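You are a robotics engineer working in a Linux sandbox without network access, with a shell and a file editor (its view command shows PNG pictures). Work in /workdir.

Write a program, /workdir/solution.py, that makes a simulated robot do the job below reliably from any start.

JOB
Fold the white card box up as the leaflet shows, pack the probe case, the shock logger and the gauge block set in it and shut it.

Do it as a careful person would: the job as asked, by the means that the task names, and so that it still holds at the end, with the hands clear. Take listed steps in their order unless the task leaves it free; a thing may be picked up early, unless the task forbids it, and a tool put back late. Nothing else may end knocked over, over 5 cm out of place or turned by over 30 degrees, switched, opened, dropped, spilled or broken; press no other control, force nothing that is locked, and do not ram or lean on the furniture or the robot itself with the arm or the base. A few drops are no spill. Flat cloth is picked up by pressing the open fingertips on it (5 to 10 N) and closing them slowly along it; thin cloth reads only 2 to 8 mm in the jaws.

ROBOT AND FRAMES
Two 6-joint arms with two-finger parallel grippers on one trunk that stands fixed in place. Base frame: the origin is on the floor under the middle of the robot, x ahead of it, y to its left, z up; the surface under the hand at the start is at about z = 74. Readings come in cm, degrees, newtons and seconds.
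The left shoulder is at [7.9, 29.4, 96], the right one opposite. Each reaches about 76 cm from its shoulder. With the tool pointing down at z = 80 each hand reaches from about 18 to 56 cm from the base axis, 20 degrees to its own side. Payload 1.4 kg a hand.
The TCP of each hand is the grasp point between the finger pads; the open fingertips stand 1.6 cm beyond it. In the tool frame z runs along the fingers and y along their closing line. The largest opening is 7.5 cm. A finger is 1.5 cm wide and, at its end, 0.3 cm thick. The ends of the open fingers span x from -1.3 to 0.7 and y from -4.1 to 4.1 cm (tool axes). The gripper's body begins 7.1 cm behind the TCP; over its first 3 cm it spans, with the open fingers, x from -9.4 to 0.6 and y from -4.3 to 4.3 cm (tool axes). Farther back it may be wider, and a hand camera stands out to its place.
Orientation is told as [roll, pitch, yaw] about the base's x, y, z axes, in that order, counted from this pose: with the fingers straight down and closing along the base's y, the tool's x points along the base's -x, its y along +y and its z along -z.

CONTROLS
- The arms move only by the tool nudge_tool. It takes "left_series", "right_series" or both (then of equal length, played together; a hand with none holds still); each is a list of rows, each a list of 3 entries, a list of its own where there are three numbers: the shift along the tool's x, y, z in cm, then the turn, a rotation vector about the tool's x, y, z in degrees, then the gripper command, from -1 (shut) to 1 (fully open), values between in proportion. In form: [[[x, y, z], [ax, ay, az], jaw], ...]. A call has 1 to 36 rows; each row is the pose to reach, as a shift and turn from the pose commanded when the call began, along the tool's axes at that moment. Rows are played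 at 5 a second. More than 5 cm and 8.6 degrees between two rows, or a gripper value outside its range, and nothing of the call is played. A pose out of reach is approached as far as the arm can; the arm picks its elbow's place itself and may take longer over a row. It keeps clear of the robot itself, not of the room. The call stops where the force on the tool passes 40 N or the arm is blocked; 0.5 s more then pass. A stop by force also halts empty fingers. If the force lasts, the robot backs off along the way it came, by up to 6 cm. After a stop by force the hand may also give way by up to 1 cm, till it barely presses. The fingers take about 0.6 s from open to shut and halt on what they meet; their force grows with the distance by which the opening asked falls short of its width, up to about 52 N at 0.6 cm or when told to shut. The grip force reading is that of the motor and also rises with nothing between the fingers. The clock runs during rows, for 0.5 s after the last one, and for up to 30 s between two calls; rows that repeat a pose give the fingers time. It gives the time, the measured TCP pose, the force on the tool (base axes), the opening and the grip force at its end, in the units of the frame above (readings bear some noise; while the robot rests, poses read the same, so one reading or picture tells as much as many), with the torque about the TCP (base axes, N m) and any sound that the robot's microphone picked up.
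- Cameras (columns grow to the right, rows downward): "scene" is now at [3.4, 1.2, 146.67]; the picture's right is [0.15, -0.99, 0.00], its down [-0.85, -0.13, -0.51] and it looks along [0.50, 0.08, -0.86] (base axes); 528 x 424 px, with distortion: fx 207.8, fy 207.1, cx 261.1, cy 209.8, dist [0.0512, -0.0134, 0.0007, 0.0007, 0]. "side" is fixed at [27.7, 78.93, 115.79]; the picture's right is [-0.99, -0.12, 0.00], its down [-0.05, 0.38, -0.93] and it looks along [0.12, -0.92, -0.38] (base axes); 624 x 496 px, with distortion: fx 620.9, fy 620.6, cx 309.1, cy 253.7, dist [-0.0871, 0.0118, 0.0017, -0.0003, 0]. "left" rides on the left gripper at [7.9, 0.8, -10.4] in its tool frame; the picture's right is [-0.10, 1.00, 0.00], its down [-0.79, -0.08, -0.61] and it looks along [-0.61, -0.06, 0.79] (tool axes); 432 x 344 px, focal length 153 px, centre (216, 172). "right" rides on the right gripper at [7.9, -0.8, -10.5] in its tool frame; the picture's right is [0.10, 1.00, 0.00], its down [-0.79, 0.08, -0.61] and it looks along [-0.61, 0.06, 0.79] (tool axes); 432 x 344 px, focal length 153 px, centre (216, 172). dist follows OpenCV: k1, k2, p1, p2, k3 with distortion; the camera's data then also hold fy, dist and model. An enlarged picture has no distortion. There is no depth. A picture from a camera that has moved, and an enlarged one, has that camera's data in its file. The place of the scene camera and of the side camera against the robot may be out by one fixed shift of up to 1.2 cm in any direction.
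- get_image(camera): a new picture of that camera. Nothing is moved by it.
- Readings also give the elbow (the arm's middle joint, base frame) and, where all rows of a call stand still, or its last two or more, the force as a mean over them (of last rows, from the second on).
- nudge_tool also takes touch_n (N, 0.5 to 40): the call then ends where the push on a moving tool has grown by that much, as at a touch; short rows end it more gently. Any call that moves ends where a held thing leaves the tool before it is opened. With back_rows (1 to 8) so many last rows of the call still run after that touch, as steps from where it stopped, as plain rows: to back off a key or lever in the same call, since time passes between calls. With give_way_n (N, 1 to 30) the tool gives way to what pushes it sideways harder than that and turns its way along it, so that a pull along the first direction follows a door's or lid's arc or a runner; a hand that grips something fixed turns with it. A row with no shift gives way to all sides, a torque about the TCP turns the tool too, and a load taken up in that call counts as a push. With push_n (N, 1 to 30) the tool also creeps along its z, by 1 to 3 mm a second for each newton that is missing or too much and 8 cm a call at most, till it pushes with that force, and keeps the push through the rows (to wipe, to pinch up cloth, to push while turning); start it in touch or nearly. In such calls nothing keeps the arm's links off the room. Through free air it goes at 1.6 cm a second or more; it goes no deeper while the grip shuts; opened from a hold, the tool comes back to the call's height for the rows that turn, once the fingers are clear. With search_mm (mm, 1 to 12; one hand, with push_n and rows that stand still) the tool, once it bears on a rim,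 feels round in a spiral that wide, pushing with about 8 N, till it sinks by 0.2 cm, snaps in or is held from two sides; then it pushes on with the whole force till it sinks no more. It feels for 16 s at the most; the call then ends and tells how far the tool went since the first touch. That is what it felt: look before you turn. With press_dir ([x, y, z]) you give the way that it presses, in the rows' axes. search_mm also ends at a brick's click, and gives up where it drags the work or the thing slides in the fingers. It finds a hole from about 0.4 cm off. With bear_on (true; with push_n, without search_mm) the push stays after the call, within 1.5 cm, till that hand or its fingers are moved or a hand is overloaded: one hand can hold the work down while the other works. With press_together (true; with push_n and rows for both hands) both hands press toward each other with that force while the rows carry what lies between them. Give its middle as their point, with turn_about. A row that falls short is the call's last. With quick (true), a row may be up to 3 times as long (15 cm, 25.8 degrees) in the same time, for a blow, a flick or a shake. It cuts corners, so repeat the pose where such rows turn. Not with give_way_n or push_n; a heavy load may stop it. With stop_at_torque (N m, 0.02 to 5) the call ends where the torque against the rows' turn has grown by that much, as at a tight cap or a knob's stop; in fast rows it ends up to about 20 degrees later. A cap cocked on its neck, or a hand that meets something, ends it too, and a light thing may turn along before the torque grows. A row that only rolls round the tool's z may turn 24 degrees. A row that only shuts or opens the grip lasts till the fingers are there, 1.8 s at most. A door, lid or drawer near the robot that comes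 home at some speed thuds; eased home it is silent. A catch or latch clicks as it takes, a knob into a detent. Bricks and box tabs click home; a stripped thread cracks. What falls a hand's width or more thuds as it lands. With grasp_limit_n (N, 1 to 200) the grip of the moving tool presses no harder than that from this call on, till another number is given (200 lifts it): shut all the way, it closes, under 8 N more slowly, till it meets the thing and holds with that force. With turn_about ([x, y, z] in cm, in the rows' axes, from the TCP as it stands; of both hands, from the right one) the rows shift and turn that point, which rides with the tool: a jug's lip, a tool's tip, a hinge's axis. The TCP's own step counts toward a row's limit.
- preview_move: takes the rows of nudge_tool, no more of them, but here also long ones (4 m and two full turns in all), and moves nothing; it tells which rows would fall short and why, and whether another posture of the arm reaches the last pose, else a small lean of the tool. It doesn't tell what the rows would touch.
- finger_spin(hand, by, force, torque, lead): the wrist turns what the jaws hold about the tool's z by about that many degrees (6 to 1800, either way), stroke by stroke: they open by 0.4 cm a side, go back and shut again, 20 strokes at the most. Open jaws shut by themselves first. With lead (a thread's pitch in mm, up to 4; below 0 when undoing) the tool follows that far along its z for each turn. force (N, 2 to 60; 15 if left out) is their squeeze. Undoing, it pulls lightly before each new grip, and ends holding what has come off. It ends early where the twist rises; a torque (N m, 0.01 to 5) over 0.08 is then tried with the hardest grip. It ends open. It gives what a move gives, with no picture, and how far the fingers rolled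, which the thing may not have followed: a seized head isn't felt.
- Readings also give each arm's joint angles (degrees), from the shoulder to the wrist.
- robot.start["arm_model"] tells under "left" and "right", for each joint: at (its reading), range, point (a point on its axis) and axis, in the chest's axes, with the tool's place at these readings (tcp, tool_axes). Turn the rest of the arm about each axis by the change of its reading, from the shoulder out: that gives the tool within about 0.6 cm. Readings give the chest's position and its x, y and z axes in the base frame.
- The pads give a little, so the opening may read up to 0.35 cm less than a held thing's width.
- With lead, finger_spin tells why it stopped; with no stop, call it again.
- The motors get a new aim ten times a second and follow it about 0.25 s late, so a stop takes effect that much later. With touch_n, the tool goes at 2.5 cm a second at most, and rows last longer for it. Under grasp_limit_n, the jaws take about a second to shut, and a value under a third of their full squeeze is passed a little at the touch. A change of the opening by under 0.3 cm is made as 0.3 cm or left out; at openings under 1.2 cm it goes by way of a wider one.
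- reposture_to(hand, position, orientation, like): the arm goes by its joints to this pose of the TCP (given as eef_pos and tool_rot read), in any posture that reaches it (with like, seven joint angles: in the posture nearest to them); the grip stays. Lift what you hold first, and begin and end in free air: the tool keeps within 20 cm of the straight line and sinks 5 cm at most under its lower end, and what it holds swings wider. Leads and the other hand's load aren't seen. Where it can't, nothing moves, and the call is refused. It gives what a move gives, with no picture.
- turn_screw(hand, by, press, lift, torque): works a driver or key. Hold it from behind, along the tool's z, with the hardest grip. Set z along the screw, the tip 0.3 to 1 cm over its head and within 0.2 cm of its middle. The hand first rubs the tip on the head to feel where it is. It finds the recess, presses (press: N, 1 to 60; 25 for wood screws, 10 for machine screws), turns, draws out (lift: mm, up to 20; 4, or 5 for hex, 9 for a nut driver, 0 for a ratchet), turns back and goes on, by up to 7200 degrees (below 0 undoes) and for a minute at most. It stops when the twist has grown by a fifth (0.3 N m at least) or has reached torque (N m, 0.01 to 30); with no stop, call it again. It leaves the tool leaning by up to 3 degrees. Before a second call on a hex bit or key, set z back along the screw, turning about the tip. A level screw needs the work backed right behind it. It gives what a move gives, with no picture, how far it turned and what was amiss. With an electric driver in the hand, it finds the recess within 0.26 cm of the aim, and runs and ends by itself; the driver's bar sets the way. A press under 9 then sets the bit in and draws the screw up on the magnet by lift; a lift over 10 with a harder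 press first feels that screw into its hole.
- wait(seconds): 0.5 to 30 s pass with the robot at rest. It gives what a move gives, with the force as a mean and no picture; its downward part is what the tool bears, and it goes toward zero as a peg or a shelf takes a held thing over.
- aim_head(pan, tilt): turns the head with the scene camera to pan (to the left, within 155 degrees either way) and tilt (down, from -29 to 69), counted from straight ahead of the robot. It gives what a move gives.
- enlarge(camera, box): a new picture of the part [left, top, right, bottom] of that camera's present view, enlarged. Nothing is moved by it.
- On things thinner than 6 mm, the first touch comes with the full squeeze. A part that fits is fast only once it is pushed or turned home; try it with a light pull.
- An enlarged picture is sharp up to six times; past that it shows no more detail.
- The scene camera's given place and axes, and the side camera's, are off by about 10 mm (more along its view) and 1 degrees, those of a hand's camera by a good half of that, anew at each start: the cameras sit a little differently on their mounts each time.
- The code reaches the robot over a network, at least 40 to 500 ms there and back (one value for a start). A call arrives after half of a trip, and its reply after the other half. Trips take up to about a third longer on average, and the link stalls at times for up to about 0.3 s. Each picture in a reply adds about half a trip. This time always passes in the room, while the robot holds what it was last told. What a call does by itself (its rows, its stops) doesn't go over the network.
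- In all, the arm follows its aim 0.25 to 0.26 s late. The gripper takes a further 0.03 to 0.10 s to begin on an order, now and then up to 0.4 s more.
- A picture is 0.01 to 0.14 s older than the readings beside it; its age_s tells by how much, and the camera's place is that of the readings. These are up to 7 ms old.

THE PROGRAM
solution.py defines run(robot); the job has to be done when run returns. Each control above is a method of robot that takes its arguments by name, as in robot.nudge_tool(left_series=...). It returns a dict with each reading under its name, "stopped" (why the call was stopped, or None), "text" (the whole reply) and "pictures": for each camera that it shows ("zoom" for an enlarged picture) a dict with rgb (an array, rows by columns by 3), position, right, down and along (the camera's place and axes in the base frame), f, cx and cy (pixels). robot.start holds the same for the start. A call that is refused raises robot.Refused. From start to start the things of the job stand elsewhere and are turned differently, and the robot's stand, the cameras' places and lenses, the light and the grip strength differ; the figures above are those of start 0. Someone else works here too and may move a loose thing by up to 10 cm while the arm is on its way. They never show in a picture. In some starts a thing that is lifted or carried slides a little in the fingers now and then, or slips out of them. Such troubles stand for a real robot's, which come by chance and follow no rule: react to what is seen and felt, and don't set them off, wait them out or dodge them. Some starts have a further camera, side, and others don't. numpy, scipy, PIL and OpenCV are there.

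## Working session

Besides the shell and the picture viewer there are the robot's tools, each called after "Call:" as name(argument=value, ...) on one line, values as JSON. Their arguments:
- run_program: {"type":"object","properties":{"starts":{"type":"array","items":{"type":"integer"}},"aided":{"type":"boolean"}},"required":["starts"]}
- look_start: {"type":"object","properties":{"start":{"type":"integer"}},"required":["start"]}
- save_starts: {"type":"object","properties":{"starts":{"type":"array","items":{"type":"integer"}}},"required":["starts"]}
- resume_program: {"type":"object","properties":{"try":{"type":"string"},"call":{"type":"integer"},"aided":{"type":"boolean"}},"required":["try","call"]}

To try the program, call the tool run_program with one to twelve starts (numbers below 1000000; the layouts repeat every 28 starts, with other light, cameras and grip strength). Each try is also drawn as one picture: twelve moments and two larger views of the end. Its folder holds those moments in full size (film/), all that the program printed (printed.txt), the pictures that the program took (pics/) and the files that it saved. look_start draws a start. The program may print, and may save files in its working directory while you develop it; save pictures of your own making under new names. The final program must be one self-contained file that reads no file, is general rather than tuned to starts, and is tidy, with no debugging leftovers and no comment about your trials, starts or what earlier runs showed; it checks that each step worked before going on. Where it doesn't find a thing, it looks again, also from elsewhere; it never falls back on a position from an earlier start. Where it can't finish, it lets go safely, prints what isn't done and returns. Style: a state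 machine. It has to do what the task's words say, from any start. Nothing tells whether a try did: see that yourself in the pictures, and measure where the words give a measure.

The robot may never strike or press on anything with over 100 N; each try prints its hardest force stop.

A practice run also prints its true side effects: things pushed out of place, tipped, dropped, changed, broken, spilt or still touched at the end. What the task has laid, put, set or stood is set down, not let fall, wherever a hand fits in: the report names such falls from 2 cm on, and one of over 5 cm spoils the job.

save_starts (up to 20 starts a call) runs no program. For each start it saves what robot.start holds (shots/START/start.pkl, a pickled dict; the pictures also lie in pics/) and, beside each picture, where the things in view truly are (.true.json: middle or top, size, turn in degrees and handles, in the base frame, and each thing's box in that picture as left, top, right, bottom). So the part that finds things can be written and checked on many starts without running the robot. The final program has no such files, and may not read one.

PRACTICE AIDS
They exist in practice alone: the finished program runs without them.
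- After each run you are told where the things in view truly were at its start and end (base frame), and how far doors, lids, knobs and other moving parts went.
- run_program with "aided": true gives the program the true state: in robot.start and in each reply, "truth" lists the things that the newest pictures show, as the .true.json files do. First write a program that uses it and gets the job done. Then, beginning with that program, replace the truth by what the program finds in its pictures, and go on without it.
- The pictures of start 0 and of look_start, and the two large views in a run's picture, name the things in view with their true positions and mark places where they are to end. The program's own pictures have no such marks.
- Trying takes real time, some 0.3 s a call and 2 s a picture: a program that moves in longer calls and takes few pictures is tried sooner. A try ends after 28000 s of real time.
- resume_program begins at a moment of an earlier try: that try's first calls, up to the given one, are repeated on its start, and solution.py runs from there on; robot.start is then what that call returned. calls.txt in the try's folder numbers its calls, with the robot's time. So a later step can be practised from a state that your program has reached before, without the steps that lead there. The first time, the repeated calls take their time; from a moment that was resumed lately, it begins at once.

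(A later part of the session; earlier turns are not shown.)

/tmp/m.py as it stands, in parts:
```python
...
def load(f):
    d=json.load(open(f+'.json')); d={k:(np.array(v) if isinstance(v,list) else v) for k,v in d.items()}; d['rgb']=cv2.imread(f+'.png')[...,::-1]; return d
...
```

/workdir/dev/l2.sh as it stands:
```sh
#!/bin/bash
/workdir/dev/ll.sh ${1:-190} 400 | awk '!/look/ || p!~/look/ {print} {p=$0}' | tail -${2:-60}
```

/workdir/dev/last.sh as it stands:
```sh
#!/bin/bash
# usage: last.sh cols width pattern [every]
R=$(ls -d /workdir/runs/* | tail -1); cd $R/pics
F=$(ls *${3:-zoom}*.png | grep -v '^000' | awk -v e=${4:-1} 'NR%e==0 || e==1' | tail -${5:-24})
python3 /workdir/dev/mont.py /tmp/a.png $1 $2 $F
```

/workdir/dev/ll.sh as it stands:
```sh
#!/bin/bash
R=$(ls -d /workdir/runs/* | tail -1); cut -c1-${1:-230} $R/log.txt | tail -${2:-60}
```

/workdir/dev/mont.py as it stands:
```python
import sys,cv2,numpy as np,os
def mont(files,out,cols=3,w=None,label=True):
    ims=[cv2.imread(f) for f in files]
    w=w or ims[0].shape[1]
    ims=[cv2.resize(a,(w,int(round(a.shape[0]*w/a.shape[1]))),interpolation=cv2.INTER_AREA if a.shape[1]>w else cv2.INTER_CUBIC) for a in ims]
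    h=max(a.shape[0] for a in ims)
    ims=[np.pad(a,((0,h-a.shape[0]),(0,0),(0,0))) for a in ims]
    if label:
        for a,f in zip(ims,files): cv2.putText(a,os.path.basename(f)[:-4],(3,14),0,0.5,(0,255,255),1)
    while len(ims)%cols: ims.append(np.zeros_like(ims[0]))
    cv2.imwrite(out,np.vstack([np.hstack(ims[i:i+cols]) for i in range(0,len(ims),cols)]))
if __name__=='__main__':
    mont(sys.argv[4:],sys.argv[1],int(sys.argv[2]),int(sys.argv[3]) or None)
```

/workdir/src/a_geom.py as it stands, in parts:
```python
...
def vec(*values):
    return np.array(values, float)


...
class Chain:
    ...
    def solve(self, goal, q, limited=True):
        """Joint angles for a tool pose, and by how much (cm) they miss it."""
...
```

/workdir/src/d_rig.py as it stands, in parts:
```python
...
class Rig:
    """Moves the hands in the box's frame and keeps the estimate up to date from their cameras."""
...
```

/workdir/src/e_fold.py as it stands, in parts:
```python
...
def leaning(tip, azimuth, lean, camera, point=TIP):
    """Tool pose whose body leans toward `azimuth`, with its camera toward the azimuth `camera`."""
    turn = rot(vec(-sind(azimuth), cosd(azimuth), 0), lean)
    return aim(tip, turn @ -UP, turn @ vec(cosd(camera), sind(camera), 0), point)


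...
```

Call:
resume_program(try="071_start0", call=495, aided=true)

```text
start 0: the program crashed; ended at 1000 s after 12 calls; force stops 2, the hardest at 47 N; side effects: cal box front is still touched; cal box inner is still touched; picture: runs/072_start0/film.png
truly, at the start (base frame, cm): white card box middle [39.1, -13.5, 74.1], turned 180.0 degrees; probe case middle [40.9, 23.1, 75.4], turned -91.0 degrees; white card box inside top [39.1, -13.7, 74.3], turned 180.0 degrees; shock logger middle [33.2, 22.9, 75.4], turned -84.0 degrees; gauge block set middle [48.6, 23.4, 75.3], turned -86.0 degrees; white card box right front ear middle [27.6, -2.6, 74.1], turned to -0.0 degrees (shut 90.0, open 0.0); white card box right side middle [27.5, -13.4, 74.1], turned to 0.0 degrees (shut 90.0, open 0.0); white card box front wall middle [39.2, -2.9, 74.1], turned to -0.0 degrees (shut 90.0, open 0.0); white card box wall top middle [39.2, -0.1, 74.1], turned to -0.0 degrees (shut 90.0, open 0.0); goods tray middle [40.9, 23.1, 74.5], turned -88.0 degrees; white card box inner wall middle [39.2, 2.7, 74.1], turned to 0.0 degrees (shut 90.0, open 0.0); white card box right back ear middle [27.4, -24.0, 74.1], turned to 0.0 degrees (shut 90.0, open 0.0); white card box back wall middle [39.0, -24.1, 74.1], turned to -0.0 degrees (shut 90.0, open 0.0); white card box left front ear middle [50.8, -2.8, 74.1], turned to -0.0 degrees (shut 90.0, open 0.0); white card box left side middle [50.7, -13.6, 74.1], turned to 0.0 degrees (shut 90.0, open 0.0); white card box right lid wing middle [28.3, -34.4, 74.1], turned to 0.0 degrees (shut 90.0, open 0.0)
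truly, at the end (base frame, cm): white card box middle [39.6, -9.8, 74.2], turned -174.0 degrees; probe case middle [40.9, 23.1, 75.4], turned -91.0 degrees; white card box inside top [39.7, -9.9, 74.3], turned -174.0 degrees; shock logger middle [33.2, 22.9, 75.4], turned -84.0 degrees; gauge block set middle [48.6, 23.4, 75.3], turned -86.0 degrees; white card box inner wall middle [38.9, -2.3, 76.7], turned to 95.3 degrees (shut 90.0, open 0.0); white card box front wall middle [38.8, -1.6, 76.6], turned to 89.5 degrees (shut 90.0, open 0.0); white card box wall top middle [38.8, -1.9, 79.1], turned to 85.2 degrees (shut 90.0, open 0.0); white card box right front ear middle [32.6, -2.6, 76.7], turned to 89.6 degrees (shut 90.0, open 0.0); white card box lid flap middle [42.5, -37.5, 78.1], turned to 96.6 degrees (shut 90.0, open 0.0); white card box right side middle [30.5, -10.7, 76.7], turned to 89.0 degrees (shut 90.0, open 0.0); white card box left side middle [48.8, -8.8, 76.7], turned to 89.0 degrees (shut 90.0, open 0.0); white card box right lid wing middle [32.4, -31.4, 77.2], turned to 67.9 degrees (shut 90.0, open 0.0); white card box lid middle [41.8, -30.3, 75.5], turned to -1.5 degrees (shut 90.0, open 0.0); white card box left lid wing middle [50.8, -29.5, 77.3], turned to 77.5 degrees (shut 90.0, open 0.0); white card box right back ear middle [34.1, -18.4, 76.7], turned to 85.3 degrees (shut 90.0, open 0.0)
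truly, parts that move: white card box right front ear turns from 90 (shut) to 0 (open) degrees: -0 at the start, -0 to 90 on the way, 89.6 at the end; white card box right side turns from 90 (shut) to 0 (open) degrees: 0 at the start, 0 to 89 on the way, 89 at the end; white card box front wall turns from 90 (shut) to 0 (open) degrees: -0 at the start, -0 to 90.5 on the way, 89.5 at the end; white card box wall top turns from 90 (shut) to 0 (open) degrees: -0 at the start, -0 to 85.6 on the way, 85.2 at the end; white card box inner wall turns from 90 (shut) to 0 (open) degrees: 0 at the start, 0 to 95.6 on the way, 95.3 at the end; white card box right back ear turns from 90 (shut) to 0 (open) degrees: 0 at the start, -7.4 to 145 on the way, 85.3 at the end; white card box back wall turns from 90 (shut) to 0 (open) degrees: -0 at the start, -1.7 to -0 on the way, -0 at the end; white card box left front ear turns from 90 (shut) to 0 (open) degrees: -0 at the start, -0 to -0 on the way, -0 at the end
Traceback (most recent call last):
  File "solution.py", line 1308, in run
    raise_back(g,'right')
    ~~~~~~~~~~^^^^^^^^^^^
  File "solution.py", line 1168, in raise_back
    rig.move(hand, [(behind(start + vec(-4, 0, 14), 20), 0), (behind(start + vec(-7, 0, 6), 55), 0)])
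    ~~~~~~~~^^^^^^^^^^^^^^^^^^^^^^^^^^^^^^^^^^^^^^^^^^^^^^^^^^^^^^^^^^^^^^^^^^^^^^^^^^^^^^^^^^^^^^^^^
  File "solution.py", line 759, in move
    return self.move_both({hand: stops}, step, **options)
           ~~~~~~~~~~~~~~^^^^^^^^^^^^^^^^^^^^^^^^^^^^^^^^
  File "solution.py", line 764, in move_both
    waypoints = [(self.order(hand, box @ pose, *([box[:3, :3] @ load[0], *load[1:]] if load else [])), opening)
                  ~~~~~~~~~~^^^^^^^^^^^^^^^^^^^^^^^^^^^^^^^^^^^^^^^^^^^^^^^^^^^^^^^^^^^^^^^^^^^^^^^^^
  File "solution.py", line 705, in order
    raise Trouble("the %s hand cannot reach %s" % (hand, pose[:3, 3].round()))
<run_path>.Trouble: the right hand cannot reach [ 44. -43.  82.]
```

```bash
cd /workdir; dev/l2.sh 250 70 | sed -E 's/ (F|T|I|s[+-]|fe[+-])=[0-9]+\??(\([0-9]+\))?//g; s/\([-0-9]+\)//g'; dev/last.sh 4 400 zoom 2 12
```

```text
979 #497 look l m0.50/88 box 39.7 -10.5 y95 t0 (+0.3 +0.6 +1)| fl=98 be+=85 w+=68 be-=89? w-=78
993 #504 lifted r tips [-21.6   2.6  14.8] [-21.7   2.6  15. ] w0.2 g23 F[-3  5 -1]  L=13 fl=97 be+=85 w+=68 be-=89? w-=78
999 #507 look r m0.71/85 box 39.6 -9.8 y96 t0 (+0.0 +0.4 +1)| B=0? fl=97 be+=85 w+=68 be-=89? w-=78
== checkpoint lidlift call 507Traceback (most recent call last):
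  File "/workdir/dev/mont.py", line 13, in <module>
    mont(sys.argv[4:],sys.argv[1],int(sys.argv[2]),int(sys.argv[3]) or None)
    ~~~~^^^^^^^^^^^^^^^^^^^^^^^^^^^^^^^^^^^^^^^^^^^^^^^^^^^^^^^^^^^^^^^^^^^^
  File "/workdir/dev/mont.py", line 6, in mont
    h=max(a.shape[0] for a in ims)
ValueError: max() iterable argument is empty
```

```bash
cd /workdir; cat > dev/off.py <<'E'
import glob,pickle,zlib,base64,json,time
for f in sorted(glob.glob('/workdir/src/[a-x]_*.py')): exec(open(f).read())
np.set_printoptions(precision=1,suppress=True,linewidth=200)
class Dummy:
    start=pickle.load(open('/workdir/shots/0/start.pkl','rb'))
def rig_at(x,y,yaw):
    g=Rig(Dummy()); g.estimate.mean[:3]=x,y,yaw; return g
def margin(g,h,pose):
    c=g.arms[h].chain; q,m=c.solve(g.box()@pose,g.arms[h].q)
    if m>0.2:
        return 'X%.1f'%m
    d=np.abs(q[:,None]-c.limits).min(axis=1); return '%d/J%d'%(d.min(),d.argmin()+1)
E
python3 - <<'E'
exec(open('/workdir/dev/off.py').read())
g=rig_at(40,-12,90); print(g.arms['right'].chain.limits, g.arms['right'].chain.points, g.arms['right'].chain.zero)
for box in ((40,-12,90),(40,-18,90),(39,-6,90),(40,-10,97)):
  g=rig_at(*box); print(box)
  for az in (180,160,145):
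    print(az,[margin(g,'right',leaning(vec(x,3,z),az,l,az-90)) for x,z,l in ((-33,7,55),(-30,1,55),(-26,1,55),(-20,14,55),(-8,18,52),(-1,16,45),(4,6,25))])
E
```

```text
[[-148.  173.]
 [ -88.  118.]
 [   2.  175.]
 [ -88.   88.]
 [   2.  178.]
 [-118.  118.]] [[  6.  -30.   91.9]
 [  7.4 -28.6  96. ]
 [ 13.1 -23.1 121.2]
 [ 31.1  -5.5 119.2]
 [ 34.   -2.8 111.8]
 [ 31.1  -5.6 108.3]] [44.2 17.5 90.7 72.  90.  44.2]
(40, -12, 90)
180 ['X9.9', '0/J4', '10/J4', '4/J4', '24/J4', '42/J4', '56/J4']
160 ['8/J4', '24/J4', '34/J4', '29/J4', '37/J5', '48/J5', '57/J3']
145 ['29/J4', '34/J5', '33/J5', '33/J5', '39/J3', '38/J3', '49/J3']
(40, -18, 90)
180 ['X14.5', 'X16.9', 'X3.0', 'X4.3', '11/J4', '31/J4', '54/J4']
160 ['X5.6', '7/J4', '18/J4', '14/J4', '36/J5', '44/J5', '53/J3']
145 ['13/J4', '29/J4', '35/J5', '33/J5', '38/J5', '40/J3', '45/J3']
(39, -6, 90)
180 ['2/J4', '15/J4', '24/J4', '17/J4', '36/J5', '45/J5', '58/J4']
160 ['23/J4', '36/J5', '34/J5', '33/J5', '41/J5', '48/J3', '61/J3']
145 ['33/J5', '33/J5', '33/J5', '34/J5', '33/J3', '38/J3', '47/J6']
(40, -10, 97)
180 ['X14.9', 'X8.9', '0/J4', 'X1.3', '17/J4', '36/J4', '52/J4']
160 ['0/J4', '16/J4', '27/J4', '23/J4', '36/J5', '47/J5', '61/J3']
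145 ['24/J4', '34/J5', '33/J5', '33/J5', '41/J5', '44/J3', '53/J3']
```

```bash
cd /workdir; ls; wc -l src/*.py dev/*.py; cat dev/build.sh; cat /tmp/e.py; cat dev/x.py
```

```text
__pycache__
dev
pics
runs
shots
solution.py
src
start0
  126 src/a_geom.py
  139 src/b_blank.py
  315 src/c_vision.py
  233 src/d_rig.py
  318 src/e_fold.py
   84 src/f_lid.py
    9 dev/base0.py
  108 dev/lib.py
   13 dev/mont.py
   12 dev/off.py
   52 dev/old_break.py
   24 dev/vis.py
   17 dev/vtest.py
   85 dev/x.py
 1535 total
#!/bin/bash
# usage: build.sh [run_number tag]
cd /workdir
cat src/[a-x]_*.py dev/x.py /tmp/e.py > solution.py
if [ -n "$1" ]; then R=$(ls -d runs/$1* | head -1); echo "CK='$(cat $R/ck_$2.b64)'" >> solution.py; echo $R $(grep "== checkpoint $2 " $R/log.txt); else echo "CK=None" >> solution.py; fi
python3 -m py_compile solution.py
def run(robot):
    global DBG,CHEAT,SAVE
    g=begin(robot); rb=g.robot; CHEAT=True; allcheat(g); SAVE=lambda t,x=None: save(g,t,x)
    DBG=lambda s,t: peek(g,t,vec(-10,0,7),20,['right'])
    grip_front(g,'left',0)
    lift_lid(g,'right')
    save(g,'lidlift')
    raise_back(g,'right')
    save(g,'backup')
    let_go(g,'left')
    DBG=lambda s,t: peek(g,t,None,20,['left'])
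    for name,w,place in (('gauge block set',4.6,(0.5,-5.1)),('shock logger',4.2,(0.5,5.2)),('probe case',3.4,(-0.4,0.15))):
        t=rb.T[name]; az=t['yaw']%180
        pack(g,'left',t['centre'],az,w,place)
        say(name,apply(inverse(tbox(g)),rb.T[name]['centre']),rb.T[name]['yaw'])
    save(g,'packed')
    DBG=lambda s,t: peek(g,t,vec(0,0,7),16,['right'])
    shut_lid(g,'right','left')
    rb.wait(seconds=10); DBG(0,'later')


# ---- experiment helpers
import pickle, base64, zlib
np.set_printoptions(precision=2,suppress=True,linewidth=200)
LOG=open('log.txt','w')
def say(*a): print(*a,file=LOG); LOG.flush()
SHORT={'right side':'side+','left side':'side-','right front ear':'front ear+','left front ear':'front ear-','right back ear':'back ear+','left back ear':'back ear-','front wall':'front','wall top':'top','inner wall':'inner','back wall':'back','lid':'lid','lid flap':'flap','right lid wing':'wing+','left lid wing':'wing-'}
ABB={'side+':'s+','side-':'s-','front ear+':'fe+','front ear-':'fe-','back ear+':'be+','back ear-':'be-','front':'F','top':'T','inner':'I','back':'B','lid':'L','flap':'fl','wing+':'w+','wing-':'w-'}
class Spy:
    def __init__(s,robot): s.rb=robot; s.start=robot.start; s.Refused=robot.Refused; s.T={}; s.t=0; s.n=0; s.fresh=set(); s.see(robot.start); s.pics={}
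    def see(s,r):
        if r.get('truth'): s.fresh=set()
        for t in r.get('truth') or []:
            n=t['name'].replace('white card box ',''); s.T[SHORT.get(n,n)]=t; s.fresh.add(SHORT.get(n,n))
        s.t=r.get('t',s.t)
    def __getattr__(s,n):
        def f(**k):
            r=getattr(s.rb,n)(**k); s.n+=1; s.see(r); s.pics.update(r.get('pictures') or {})
            m=[l for l in r.get('text','').split('\n') if not l.startswith(('t:','left_','right_','chest','head pan','taken','stops so far','left joints allow','right joints allow','truth')) and 'times; it has' not in l and 'as much as was asked' not in l and l.strip()]
            if m: say('   >>',' / '.join(m)[:200])
            return r
        return f
def ang(g,names=None):
    T=g.robot.T; A=g.estimate.angles(); x,y,yaw=g.estimate.mean[:3]
    if 'white card box' not in T: return 'box %.1f %.1f y%d | '%(x,y,yaw)+' '.join('%s=%d'%(ABB[n],round(A[n])) for n in (names or HINGES) if abs(A[n])>1.5)
    b=T['white card box']
    return 'box %.1f %.1f y%d t%d (%+.1f %+.1f %+d)| '%(*b['centre'][:2],b['yaw']%360-90,b['tilt'],x-b['centre'][0],y-b['centre'][1],round(wrap(yaw-b['yaw']+90)))+' '.join('%s=%d%s%s'%(ABB[n],round(T[n]['now']),'' if n in g.robot.fresh else '?','(%d)'%round(A[n]) if abs(A[n]-T[n]['now'])>3 else '') for n in (names or HINGES) if n in T and (abs(T[n]['now'])>2.5 or abs(A[n])>3))
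def zoom(g,P,size=9,cam='side'):
    rb=g.robot
    if cam not in rb.pics: rb.get_image(camera=cam)
    v=View(rb.pics[cam]); c,d=v.project(v.reported,apply(g.box(),P)); w=size*v.f/d; H,W=v.light.shape
    rb.enlarge(camera=cam,box=[int(max(0,c[0]-w)),int(max(0,c[1]-w*.8)),int(min(W,c[0]+w)),int(min(H,c[1]+w*.8))])
def from_truth(g,box=True):
    T=g.robot.T; b=T['white card box']; E=g.estimate
    if box: E.mean[:3]=b['centre'][0],b['centre'][1],b['yaw']%360-90; E.cov[:3,:]=0; E.cov[:,:3]=0; E.cov[:3,:3]=np.diag([.01,.01,.2])
    for n in HINGES:
        if n in g.robot.fresh: E.expect(n,T[n]['now'],0.5)
_look=Rig.look
def look(g,hand,*a,**k):
    r=_look(g,hand,*a,**k); say('%d #%d look %s m%.2f/%d'%(g.robot.t,g.robot.n,hand[0],*r),ang(g)); return r
Rig.look=look
def tbox(g):
    b=g.robot.T.get('white card box')
    return planar(*b['centre'][:2],74,b['yaw']-90) if b else g.box()
def hand(g,h):
    a=g.arms[h]; L=inverse(tbox(g))@g.tool(h); return '%s tips %s %s w%.1f g%.0f F%s'%(h[0],*(np.round(apply(L,vec(0,k*a.opening/2,1.6)),1) for k in (1,-1)),a.opening,a.grip,np.round(a.force@g.box()[:3,:3]).astype(int))
def peek(g,tag,P=None,size=9,hands=HANDS,cam='side'):
    if P is not None: zoom(g,P,size,cam)
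    else: g.robot.get_image(camera=cam)
    say('%d #%d %s'%(g.robot.t,g.robot.n,tag),*(hand(g,h) for h in hands),ang(g).split('|')[1])
def save(g,tag,extra=None):
    d=dict(arms={h:{k:v for k,v in a.__dict__.items() if k!='chain'} for h,a in g.arms.items()},slack=g.estimate.slack,mean=g.estimate.mean,cov=g.estimate.cov,start=g.robot.start0,n=g.robot.n,T=g.robot.T,extra=extra)
    open('ck_%s.b64'%tag,'wb').write(base64.b64encode(zlib.compress(pickle.dumps(d)))); say('== checkpoint',tag,'call',g.robot.n)
def begin(robot):
    rb=Spy(robot); rb.extra=None
    if CK:
        d=pickle.loads(zlib.decompress(base64.b64decode(CK))); rb.start=d['start']; rb.start0=d['start']; g=Rig(rb); rb.n=d['n']; rb.T=d['T']; rb.extra=d.get('extra')
        for h,a in g.arms.items(): a.__dict__.update(d['arms'][h])
        g.estimate.mean,g.estimate.cov=d['mean'],d['cov']; g.estimate.slack=d['slack']; return g
    rb.start0={k:v for k,v in robot.start.items() if k not in('pictures','truth','text')}
    return Rig(rb)
def DBG(*a): pass
CHEAT=False
def look(g,hand,*a,**k):
    r=_look(g,hand,*a,**k); say('%d #%d look %s m%.2f/%d'%(g.robot.t,g.robot.n,hand[0],*r),ang(g))
    if CHEAT: from_truth(g,False)
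    return r
Rig.look=look
def allcheat(g):
    for n in HINGES:
        if n in g.robot.T: g.estimate.expect(n,g.robot.T[n]['now'],1.0)
def SAVE(t): pass
MV=open('moves.txt','w')
_play=Rig.play
def play(g,rows,**o):
    q0={h:g.arms[h].q.copy() for h in rows}; r=_play(g,rows,**o)
    for h,series in rows.items():
        a=g.arms[h]; qs=[a.chain.solve(p,a.q,limited=False)[0] for p,_ in series[-4:]]
        print(h,int(r),len(series),*np.round(np.r_[q0[h],qs[0],qs[-1],a.q,a.force],3),file=MV); MV.flush()
    return r
Rig.play=play
def park(g,h):
    L=g.local(h); g.move(h,[(raised(L,max(0,12-L[2,3])),None)])
    g.move(h,[(inverse(g.box())@aim([26,30 if h=='left' else -30,95],-UP,[-1,0,0]),OPEN)])
```

```bash
cd /workdir; cat src/a_geom.py src/b_blank.py src/d_rig.py
```

```text
import re

import cv2
import numpy as np
from scipy.spatial.transform import Rotation

UP = np.array([0.0, 0.0, 1.0])
TOOL_DOWN = np.diag([-1.0, 1.0, -1.0])


# ---------------------------------------------------------------- geometry

def vec(*values):
    return np.array(values, float)


def unit(v):
    v = np.asarray(v, float)
    return v / np.linalg.norm(v)


def sind(a):
    return np.sin(np.radians(a))


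def cosd(a):
    return np.cos(np.radians(a))


def wrap(a):
    return (a + 180.0) % 360.0 - 180.0


def rot(axis, degrees):
    x, y, z = unit(axis)
    k = np.array([[0, -z, y], [z, 0, -x], [-y, x, 0]])
    return np.eye(3) + sind(degrees) * k + (1 - cosd(degrees)) * k @ k


def rotvec(matrix):
    return Rotation.from_matrix(matrix).as_rotvec(degrees=True)


def rigid(turn=None, shift=(0, 0, 0)):
    pose = np.eye(4)
    if turn is not None:
        pose[:3, :3] = turn
    pose[:3, 3] = shift
    return pose


def turn_about(point, axis, degrees):
    turn = rot(axis, degrees)
    return rigid(turn, np.asarray(point, float) - turn @ point)


def inverse(pose):
    return rigid(pose[:3, :3].T, -pose[:3, :3].T @ pose[:3, 3])


def apply(pose, points):
    return np.asarray(points, float) @ pose[:3, :3].T + pose[:3, 3]


def planar(x, y, z, yaw):
    return rigid(rot(UP, yaw), (x, y, z))


def blend(a, b, share):
    turn = Rotation.from_rotvec(share * rotvec(a[:3, :3].T @ b[:3, :3]), degrees=True)
    return rigid(a[:3, :3] @ turn.as_matrix(), a[:3, 3] + share * (b[:3, 3] - a[:3, 3]))


def gap(a, b):
    """Distance (cm) and angle (degrees) between two poses."""
    return np.linalg.norm(a[:3, 3] - b[:3, 3]), np.linalg.norm(rotvec(a[:3, :3].T @ b[:3, :3]))


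def from_reading(position, rpy):
    return rigid(Rotation.from_euler("xyz", rpy, degrees=True).as_matrix() @ TOOL_DOWN, position)


def to_rpy(pose):
    return Rotation.from_matrix(pose[:3, :3] @ TOOL_DOWN).as_euler("xyz", degrees=True)


class Chain:
    """Kinematics of one arm, from the model that the robot gives."""

    JOINTS = [0, 1, 3, 4, 5, 6]

    def __init__(self, model, chest):
        self.zero = np.array(model["at"])[self.JOINTS]
        self.limits = np.array(model["range"])[self.JOINTS]
        self.points = apply(chest, np.array(model["point"])[self.JOINTS])
        self.axes = np.array([chest[:3, :3] @ unit(model["axis"][j]) for j in self.JOINTS])
        u, _, v = np.linalg.svd(np.array(model["tool_axes"]).T)
        self.tool = chest @ rigid(u @ v, model["tcp"])

    def forward(self, q):
        """Tool pose, and a point and the direction of each joint's axis."""
        pose, points, axes = np.eye(4), [], []
        for point, axis, angle in zip(self.points, self.axes, q - self.zero):
            points.append(apply(pose, point))
            axes.append(pose[:3, :3] @ axis)
            pose = pose @ turn_about(point, axis, angle)
        return pose @ self.tool, np.array(points), np.array(axes)

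    def solve(self, goal, q, limited=True):
        """Joint angles for a tool pose, and by how much (cm) they miss it."""
        q = np.array(q, float)
        for _ in range(40):
            pose, points, axes = self.forward(q)
            error = np.r_[goal[:3, 3] - pose[:3, 3],
                          20 * np.radians(rotvec(goal[:3, :3] @ pose[:3, :3].T))]
            if error @ error < 1e-4:
                break
            jac = np.vstack([np.cross(axes, pose[:3, 3] - points).T, 20 * axes.T])
            step = np.degrees(jac.T @ np.linalg.solve(jac @ jac.T + 0.5 * np.eye(6), error))
            moved = q + step * min(1.0, 25 / np.abs(step).max())
            moved = np.clip(moved, *self.limits.T) if limited else moved
            if np.abs(moved - q).max() < 1e-3:
                break
            q = moved
        return q, np.linalg.norm(error)


# ---------------------------------------------------------------- the card blank
# Box frame: origin under the floor's middle, x toward the front wall, z up.

CARD = 0.3
FLOOR_X, FLOOR_Y = 8.16, 9.15
WALL = 4.9
EAR_X = 7.82
TOP_X, INNER_X, INNER_END = 13.07, 13.76, 18.3
LID_X, FLAP_X, FLAP_END = -13.06, -28.35, -32.4
WING_Y, WING_END = 8.73, 12.8


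def rectangle(x0, x1, y0, y1):
    return [(x0, y0), (x1, y0), (x1, y1), (x0, y1)]


def mirrored(half):
    return half + [(x, -y) for x, y in reversed(half)]


def blank_panels():
    """name: (parent, a point on its crease, the way it extends from there, convex outlines)."""
    tab = [(INNER_END - 0.1, 3.3), (18.6, 3.5), (18.6, 6.5), (INNER_END - 0.1, 6.7)]
    panels = {
        "floor": (None, (0, 0), (1, 0), [rectangle(-FLOOR_X, FLOOR_X, -FLOOR_Y, FLOOR_Y)]),
        "front": ("floor", (FLOOR_X, 0), (1, 0), [rectangle(FLOOR_X, TOP_X, -FLOOR_Y, FLOOR_Y)]),
        "top": ("front", (TOP_X, 0), (1, 0), [rectangle(TOP_X, INNER_X, -8.7, 8.7)]),
        "inner": ("top", (INNER_X, 0), (1, 0),
                  [mirrored([(INNER_X, 8.7), (INNER_END, 8.5)]), tab, [(x, -y) for x, y in tab]]),
        "back": ("floor", (-FLOOR_X, 0), (-1, 0), [rectangle(LID_X, -FLOOR_X, -FLOOR_Y, FLOOR_Y)]),
        "lid": ("back", (LID_X, 0), (-1, 0), [rectangle(FLAP_X, LID_X, -WING_Y, WING_Y)]),
        "flap": ("lid", (FLAP_X, 0), (-1, 0), [mirrored([(FLAP_X, 8.15), (FLAP_END, 7.0)])]),
    }
    rim = FLOOR_Y + WALL
    sided = {
        "side": ("floor", (0, FLOOR_Y), (0, 1), rectangle(-EAR_X, EAR_X, FLOOR_Y, rim)),
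        "front ear": ("side", (EAR_X, 0), (1, 0),
                      [(EAR_X, 9.38), (13.7, 9.38), (13.7, 12.72), (11.6, 13.82), (EAR_X, 13.82)]),
        "back ear": ("side", (-EAR_X, 0), (-1, 0),
                     [(-EAR_X, 9.38), (-13.38, 9.38), (-13.38, 12.78), (-11.35, 13.82), (-EAR_X, 13.82)]),
        "wing": ("lid", (0, WING_Y), (0, 1),
                 [(-13.6, WING_Y), (-13.82, 9.54), (-14.35, 10.36), (-15.25, 11.17), (-16.45, 11.99),
                  (-18.0, WING_END), (-26.0, WING_END), (-27.6, WING_Y)]),
    }
    for mark, s in (("+", 1), ("-", -1)):
        for name, (parent, (px, py), (dx, dy), outline) in sided.items():
            parent += mark if parent == "side" else ""
            panels[name + mark] = (parent, (px, s * py), (dx, s * dy), [[(x, s * y) for x, y in outline]])
    return panels


PANELS = blank_panels()
HINGES = [name for name in PANELS if name != "floor"]
SLOTS = [rectangle(7.22, 7.68, 3.2, 6.8), rectangle(7.22, 7.68, -6.8, -3.2)]


def crease(name):
    """A point on a panel's crease and the axis about which it rises, on the flat blank."""
    _, (px, py), (dx, dy), _ = PANELS[name]
    return vec(px, py, CARD / 2), vec(dy, -dx, 0)


def lineage(name):
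    return [] if name == "floor" else [name] + lineage(PANELS[name][0])


def riders(name):
    return [n for n in HINGES if name in lineage(n)]


def panel_poses(angles):
    """Where each panel of the flat blank has gone in the box frame, for these crease angles."""
    poses = {"floor": np.eye(4)}
    for name in HINGES:
        poses[name] = poses[PANELS[name][0]] @ turn_about(*crease(name), angles[name])
    return poses


class Piece:
    """A convex slab of a panel, as half spaces; its cut faces are dark, its creases white."""

    def __init__(self, panel, outline):
        corners = np.array(outline, float)
        following = np.roll(corners, -1, axis=0)
        if np.sum(corners[:, 0] * following[:, 1] - corners[:, 1] * following[:, 0]) < 0:
            corners = corners[::-1]
            following = np.roll(corners, -1, axis=0)
        self.panel, self.corners, self.following = panel, corners, following
        along = following - corners
        outward = np.c_[along[:, 1], -along[:, 0]] / np.linalg.norm(along, axis=1)[:, None]
        self.normals = np.vstack([np.c_[outward, np.zeros(len(corners))], UP, -UP])
        self.offsets = np.r_[np.sum(outward * corners, axis=1), CARD, 0.0]
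        joints = [n for n in HINGES if panel in (n, PANELS[n][0])]
        folded = [any(np.abs((np.array([a, b]) - PANELS[n][1]) @ PANELS[n][2]).max() < 0.02 for n in joints)
                  for a, b in zip(corners, following)]
        self.white = np.r_[folded, True, True].astype(bool)


PIECES = [Piece(name, outline) for name, (_, _, _, outlines) in PANELS.items() for outline in outlines]
SLOT_PIECES = [Piece("floor", outline) for outline in SLOTS]


def edge_samples(spacing):
    """Points along all outlines on the flat blank: panel, point, direction of the edge."""
    names, points, ways = [], [], []
    for piece in PIECES + SLOT_PIECES:
        for a, b in zip(piece.corners, piece.following):
            count = int(np.linalg.norm(b - a) / spacing)
            for share in (np.arange(count) + 0.5) / max(count, 1):
                names.append(piece.panel)
                points.append(np.r_[a + share * (b - a), CARD])
                ways.append(np.r_[unit(b - a), 0.0])
    return np.array(names), np.array(points), np.array(ways)


def cast(poses, origin, rays):
    """Depth at which each ray meets the card (inf if it does not) and its whiteness (nan in shade)."""
    depth, white = np.full(len(rays), np.inf), np.zeros(len(rays), np.float32)
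    rays = rays.astype(np.float32)
    for piece in PIECES:
        pose = poses[piece.panel]
        start = apply(inverse(pose), origin)
        slope = (piece.normals @ pose[:3, :3].T).astype(np.float32) @ rays.T
        slope[slope == 0] = 1e-9
        reach = (piece.offsets - piece.normals @ start).astype(np.float32)[:, None] / slope
        entering = np.where(slope < 0, reach, -np.inf)
        enter = entering.max(axis=0)
        hit = np.flatnonzero((enter < np.where(slope > 0, reach, np.inf).min(axis=0))
                             & (enter > 0) & (enter < depth))
        depth[hit] = enter[hit]
        shade = piece.white & (piece.normals @ pose[2, :3] < -0.1)
        white[hit] = np.where(shade, np.nan, piece.white)[entering[:, hit].argmax(axis=0)]
        if piece.panel == "floor":
            spot = start + enter[hit, None] * (rays[hit] @ pose[:3, :3])
            for slot in SLOT_PIECES:
                white[hit[np.all(spot @ slot.normals[:-2].T < slot.offsets[:-2], axis=1)]] = 0
    return depth, white


# ---------------------------------------------------------------- the robot

HANDS = ("left", "right")
OTHER = {"left": "right", "right": "left"}
TABLE = 74.0
OPEN = 7.5
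TIP = vec(0, 0, 1.6)
WRIST_HULL = np.array([(x, y, z) for x in (-8, 0) for y in (-4, 4) for z in (-9, -24)])
GIVE = vec(0.75, 0.75, 0.72, 4.0, 4.0, 4.0)  # degrees that each soft joint yields to 1 N m


class Trouble(Exception):
    """A step did not work."""


class Arm:
    """What is known of one arm: its kinematics, its last command and its camera's mount."""

    def __init__(self, name, start):
        self.name = name
        chest = rigid(np.array(start["chest axes"]).T, start["chest position"])
        self.chain = Chain(start["arm_model"][name], chest)
        self.mount_shift = np.zeros(3)
        self.note(start)
        self.command, self.asked = self.pose, self.opening
        self.seen_at = self.q

    def note(self, reply):
        self.pose = from_reading(reply[self.name + "_eef_pos"], reply[self.name + "_tool_rot"])
        rough = np.array(reply[self.name + "_joint angles"])[Chain.JOINTS]
        self.q = self.chain.solve(self.pose, rough, limited=False)[0]
        self.opening = reply[self.name + "_gripper_width"]
        self.grip = reply[self.name + "_finger_force"]
        self.force = np.array(reply.get(self.name + "_mean force", reply[self.name + "_wrist_force"]))


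class Rig:
    """Moves the hands in the box's frame and keeps the estimate up to date from their cameras."""

    def __init__(self, robot):
        self.robot = robot
        self.arms = {hand: Arm(hand, robot.start) for hand in HANDS}
        self.estimate = Estimate(TABLE)

    def note(self, reply):
        if "left_eef_pos" in reply:
            for arm in self.arms.values():
                arm.note(reply)
        return reply

    def box(self):
        return self.estimate.box()

    def angle(self, name):
        return self.estimate.angles()[name]

    def error(self, hand):
        return self.estimate.mean[Estimate.ERROR[hand]]

    def tool(self, hand):
        """True pose of a tool in the base frame."""
        arm = self.arms[hand]
        return arm.chain.forward(arm.q + self.error(hand))[0]

    def local(self, hand):
        return inverse(self.box()) @ self.tool(hand)

    # -- seeing

    def hand_view(self, hand, picture):
        arm, view = self.arms[hand], View(picture)
        view.source = hand
        view.mount = rigid(None, arm.mount_shift) @ inverse(arm.pose) @ view.reported
        for hull in hand_hulls(arm.opening):
            view.hide(view.mount, hull)
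        q = arm.q

        def locate(error):
            tool, points, axes = arm.chain.forward(q + error)
            return tool @ view.mount, np.radians([twist(p, a) for p, a in zip(points, axes)])

        view.locate = locate
        return view

    def picture(self, hand):
        return self.hand_view(hand, self.note(self.robot.get_image(camera=hand))["pictures"][hand])

    def calibrate(self, hand):
        """Find where a hand's camera sits from the fingertips in its own picture."""
        arm, sightings = self.arms[hand], []
        view = self.hand_view(hand, self.robot.enlarge(camera=hand, box=[136, 96, 296, 224])["pictures"]["zoom"])
        for s in (1, -1):
            pixel = find_apex(view, view.mount, arm.opening, s)
            if pixel is None:
                return False
            sightings.append((view, view.mount, finger_apex(arm.opening, s), pixel))
        shift, misfit = mount_shift(sightings)
        arm.mount_shift = arm.mount_shift + shift
        return misfit < 0.08

    def look(self, hand, unknown=None):
        """Fit the blank to a new picture. `unknown` gives bounds for creases that may be anywhere."""
        estimate, arm = self.estimate, self.arms[hand]
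        view = self.picture(hand)
        other = self.arms[OTHER[hand]]
        for hull in hand_hulls(other.opening) + [WRIST_HULL]:
            view.hide(self.tool(hand) @ view.mount, apply(self.tool(other.name), hull))
        travel = np.abs(arm.q - arm.seen_at).max()
        estimate.loosen(Estimate.ERROR[hand], Estimate.JOINT_ERROR * min(0.3, 0.08 + travel / 200))
        arm.seen_at = arm.q
        return estimate.update(view, unknown or {})

    def disturb(self, shift, turn):
        """The box may have slid by about so much."""
        self.estimate.slack = np.hypot(self.estimate.slack, [shift, shift, turn])

    # -- moving

    def order(self, hand, pose, force=None, point=TIP):
        """The pose to command for a true pose (base frame) at which `point` pushes with `force`."""
        arm = self.arms[hand]
        q, miss = arm.chain.solve(pose, arm.q, limited=False)
        if miss > 0.5:
            raise Trouble("the %s hand cannot reach %s" % (hand, pose[:3, 3].round()))
        _, points, axes = arm.chain.forward(q)
        if force is not None:
            q = q + GIVE * (np.cross(axes, apply(pose, point) - points) @ force) / 100
        return arm.chain.forward(q - self.error(hand))[0]

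    def play(self, rows, carrying=False, **options):
        """Play rows of (commanded pose, opening) for one or both hands. True if all were reached.

        Card that slips from between the fingers stops a call and with it the other hand's push;
        unless something is being carried, both are taken up again."""
        for _ in range(12):
            count = max(len(series) for series in rows.values())
            rows = {hand: series + series[-1:] * (count - len(series)) for hand, series in rows.items()}
            arguments = {}
            for hand, series in rows.items():
                back = inverse(self.arms[hand].command)
                arguments[hand + "_series"] = [
                    [(back @ pose)[:3, 3].tolist(), rotvec((back @ pose)[:3, :3]).tolist(),
                     float(np.clip(2 * opening / OPEN - 1, -1, 1))] for pose, opening in series[:36]]
            reply = self.note(self.robot.nudge_tool(**arguments, **options))
            halt = re.search(r"stopped in row (\d+)", reply["text"])
            done = int(halt.group(1)) if halt else min(count, 36)
            for hand, series in rows.items():
                self.arms[hand].command, self.arms[hand].asked = series[min(done, count) - 1]
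            wanted = {hand: [(arm.command, arm.asked)] for hand, arm in self.arms.items()}
            fell_short = [hand for hand in HANDS if hand + " hand out of reach" in reply["text"]]
            for hand in HANDS if reply["stopped"] else fell_short:
                self.arms[hand].command = self.arms[hand].pose
            if fell_short or reply["stopped"] and (carrying or "left the tool" not in reply["text"]):
                return False
            if reply["stopped"]:
                rows = {hand: self.rows(hand, wanted[hand] + rows.get(hand, [])[done:], 4.0) for hand in HANDS}
            elif done < count:
                rows = {hand: series[done:] for hand, series in rows.items()}
            else:
                return True
        return False

    def rows(self, hand, waypoints, step):
        """Short rows along straight lines through (commanded pose, opening) waypoints."""
        arm, series = self.arms[hand], []
        last, width = arm.command, arm.asked
        for pose, opening in waypoints:
            opening = width if opening is None else opening
            distance, angle = gap(last, pose)
            count = int(max(1, np.ceil(distance / step), np.ceil(angle / min(8.0, 4 * step))))
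            series += [(blend(last, pose, k / count), width + (opening - width) * k / count)
                       for k in range(1, count + 1)]
            last, width = pose, opening
        return series

    def move(self, hand, stops, step=3.0, **options):
        """Move through stops of (true pose in the box frame, opening[, force, point that pushes])."""
        return self.move_both({hand: stops}, step, **options)

    def move_both(self, stops, step=3.0, **options):
        box, rows = self.box(), {}
        for hand, series in stops.items():
            waypoints = [(self.order(hand, box @ pose, *([box[:3, :3] @ load[0], *load[1:]] if load else [])), opening)
                         for pose, opening, *load in series]
            rows[hand] = self.rows(hand, waypoints, step)
        return self.play(rows, **options)

    def work(self, hand, stops, limit, push=(0, 0, 0), tolerance=0.3, step=0.8):
        """Bring a point of the tool to each stop (pose, opening, point) against what resists it.

        The push that makes up for the arm's give is carried on from stop to stop. Gives the last
        push and miss."""
        arm, push = self.arms[hand], np.array(push, float)
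        for pose, opening, point in stops:
            for _ in range(4):
                self.move(hand, [(pose, opening, push, point)], step)
                tool, points, axes = arm.chain.forward(arm.q)
                miss = apply(pose, point) - apply(self.local(hand), point)
                if np.linalg.norm(miss) < tolerance:
                    break
                levers = np.cross(axes, apply(tool, point) - points) @ self.box()[:3, :3]
                more = push + np.linalg.solve(levers.T @ (np.radians(GIVE)[:, None] * levers) / 100, miss)
                more *= min(1.0, limit / np.linalg.norm(more))
                DBG('work', 'miss %s push %s' % (miss.round(1), push.round(1)))
                if np.linalg.norm(more - push) < 0.5:
                    break
                push = more
        return push, np.linalg.norm(miss)

    def trim(self, hand):
        """In free air the arm rests close to its command: take that for the command."""
        arm = self.arms[hand]
        lag = arm.chain.solve(arm.command, arm.q, limited=False)[0] - arm.q
        arm.command = arm.chain.forward(arm.q + np.clip(lag, -0.2, 0.2))[0]

    def reaches(self, hand, poses, margin=4.0):
        """Whether an arm can take these poses (box frame) with its joints off their ends."""
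        chain, q = self.arms[hand].chain, self.arms[hand].q
        for pose in poses:
            q, miss = chain.solve(self.box() @ pose, q)
            if miss > 0.2 or np.abs(q[:, None] - chain.limits).min() < margin:
                return False
        return True


def aim(tip, z, x, point=TIP):
    """Tool pose with `point` at `tip`, the fingers along z and the camera toward x."""
    z = unit(z)
    x = unit(np.asarray(x, float) - z * (z @ x))
    turn = np.array([x, np.cross(z, x), z]).T
    return rigid(turn, np.asarray(tip, float) - turn @ point)
```

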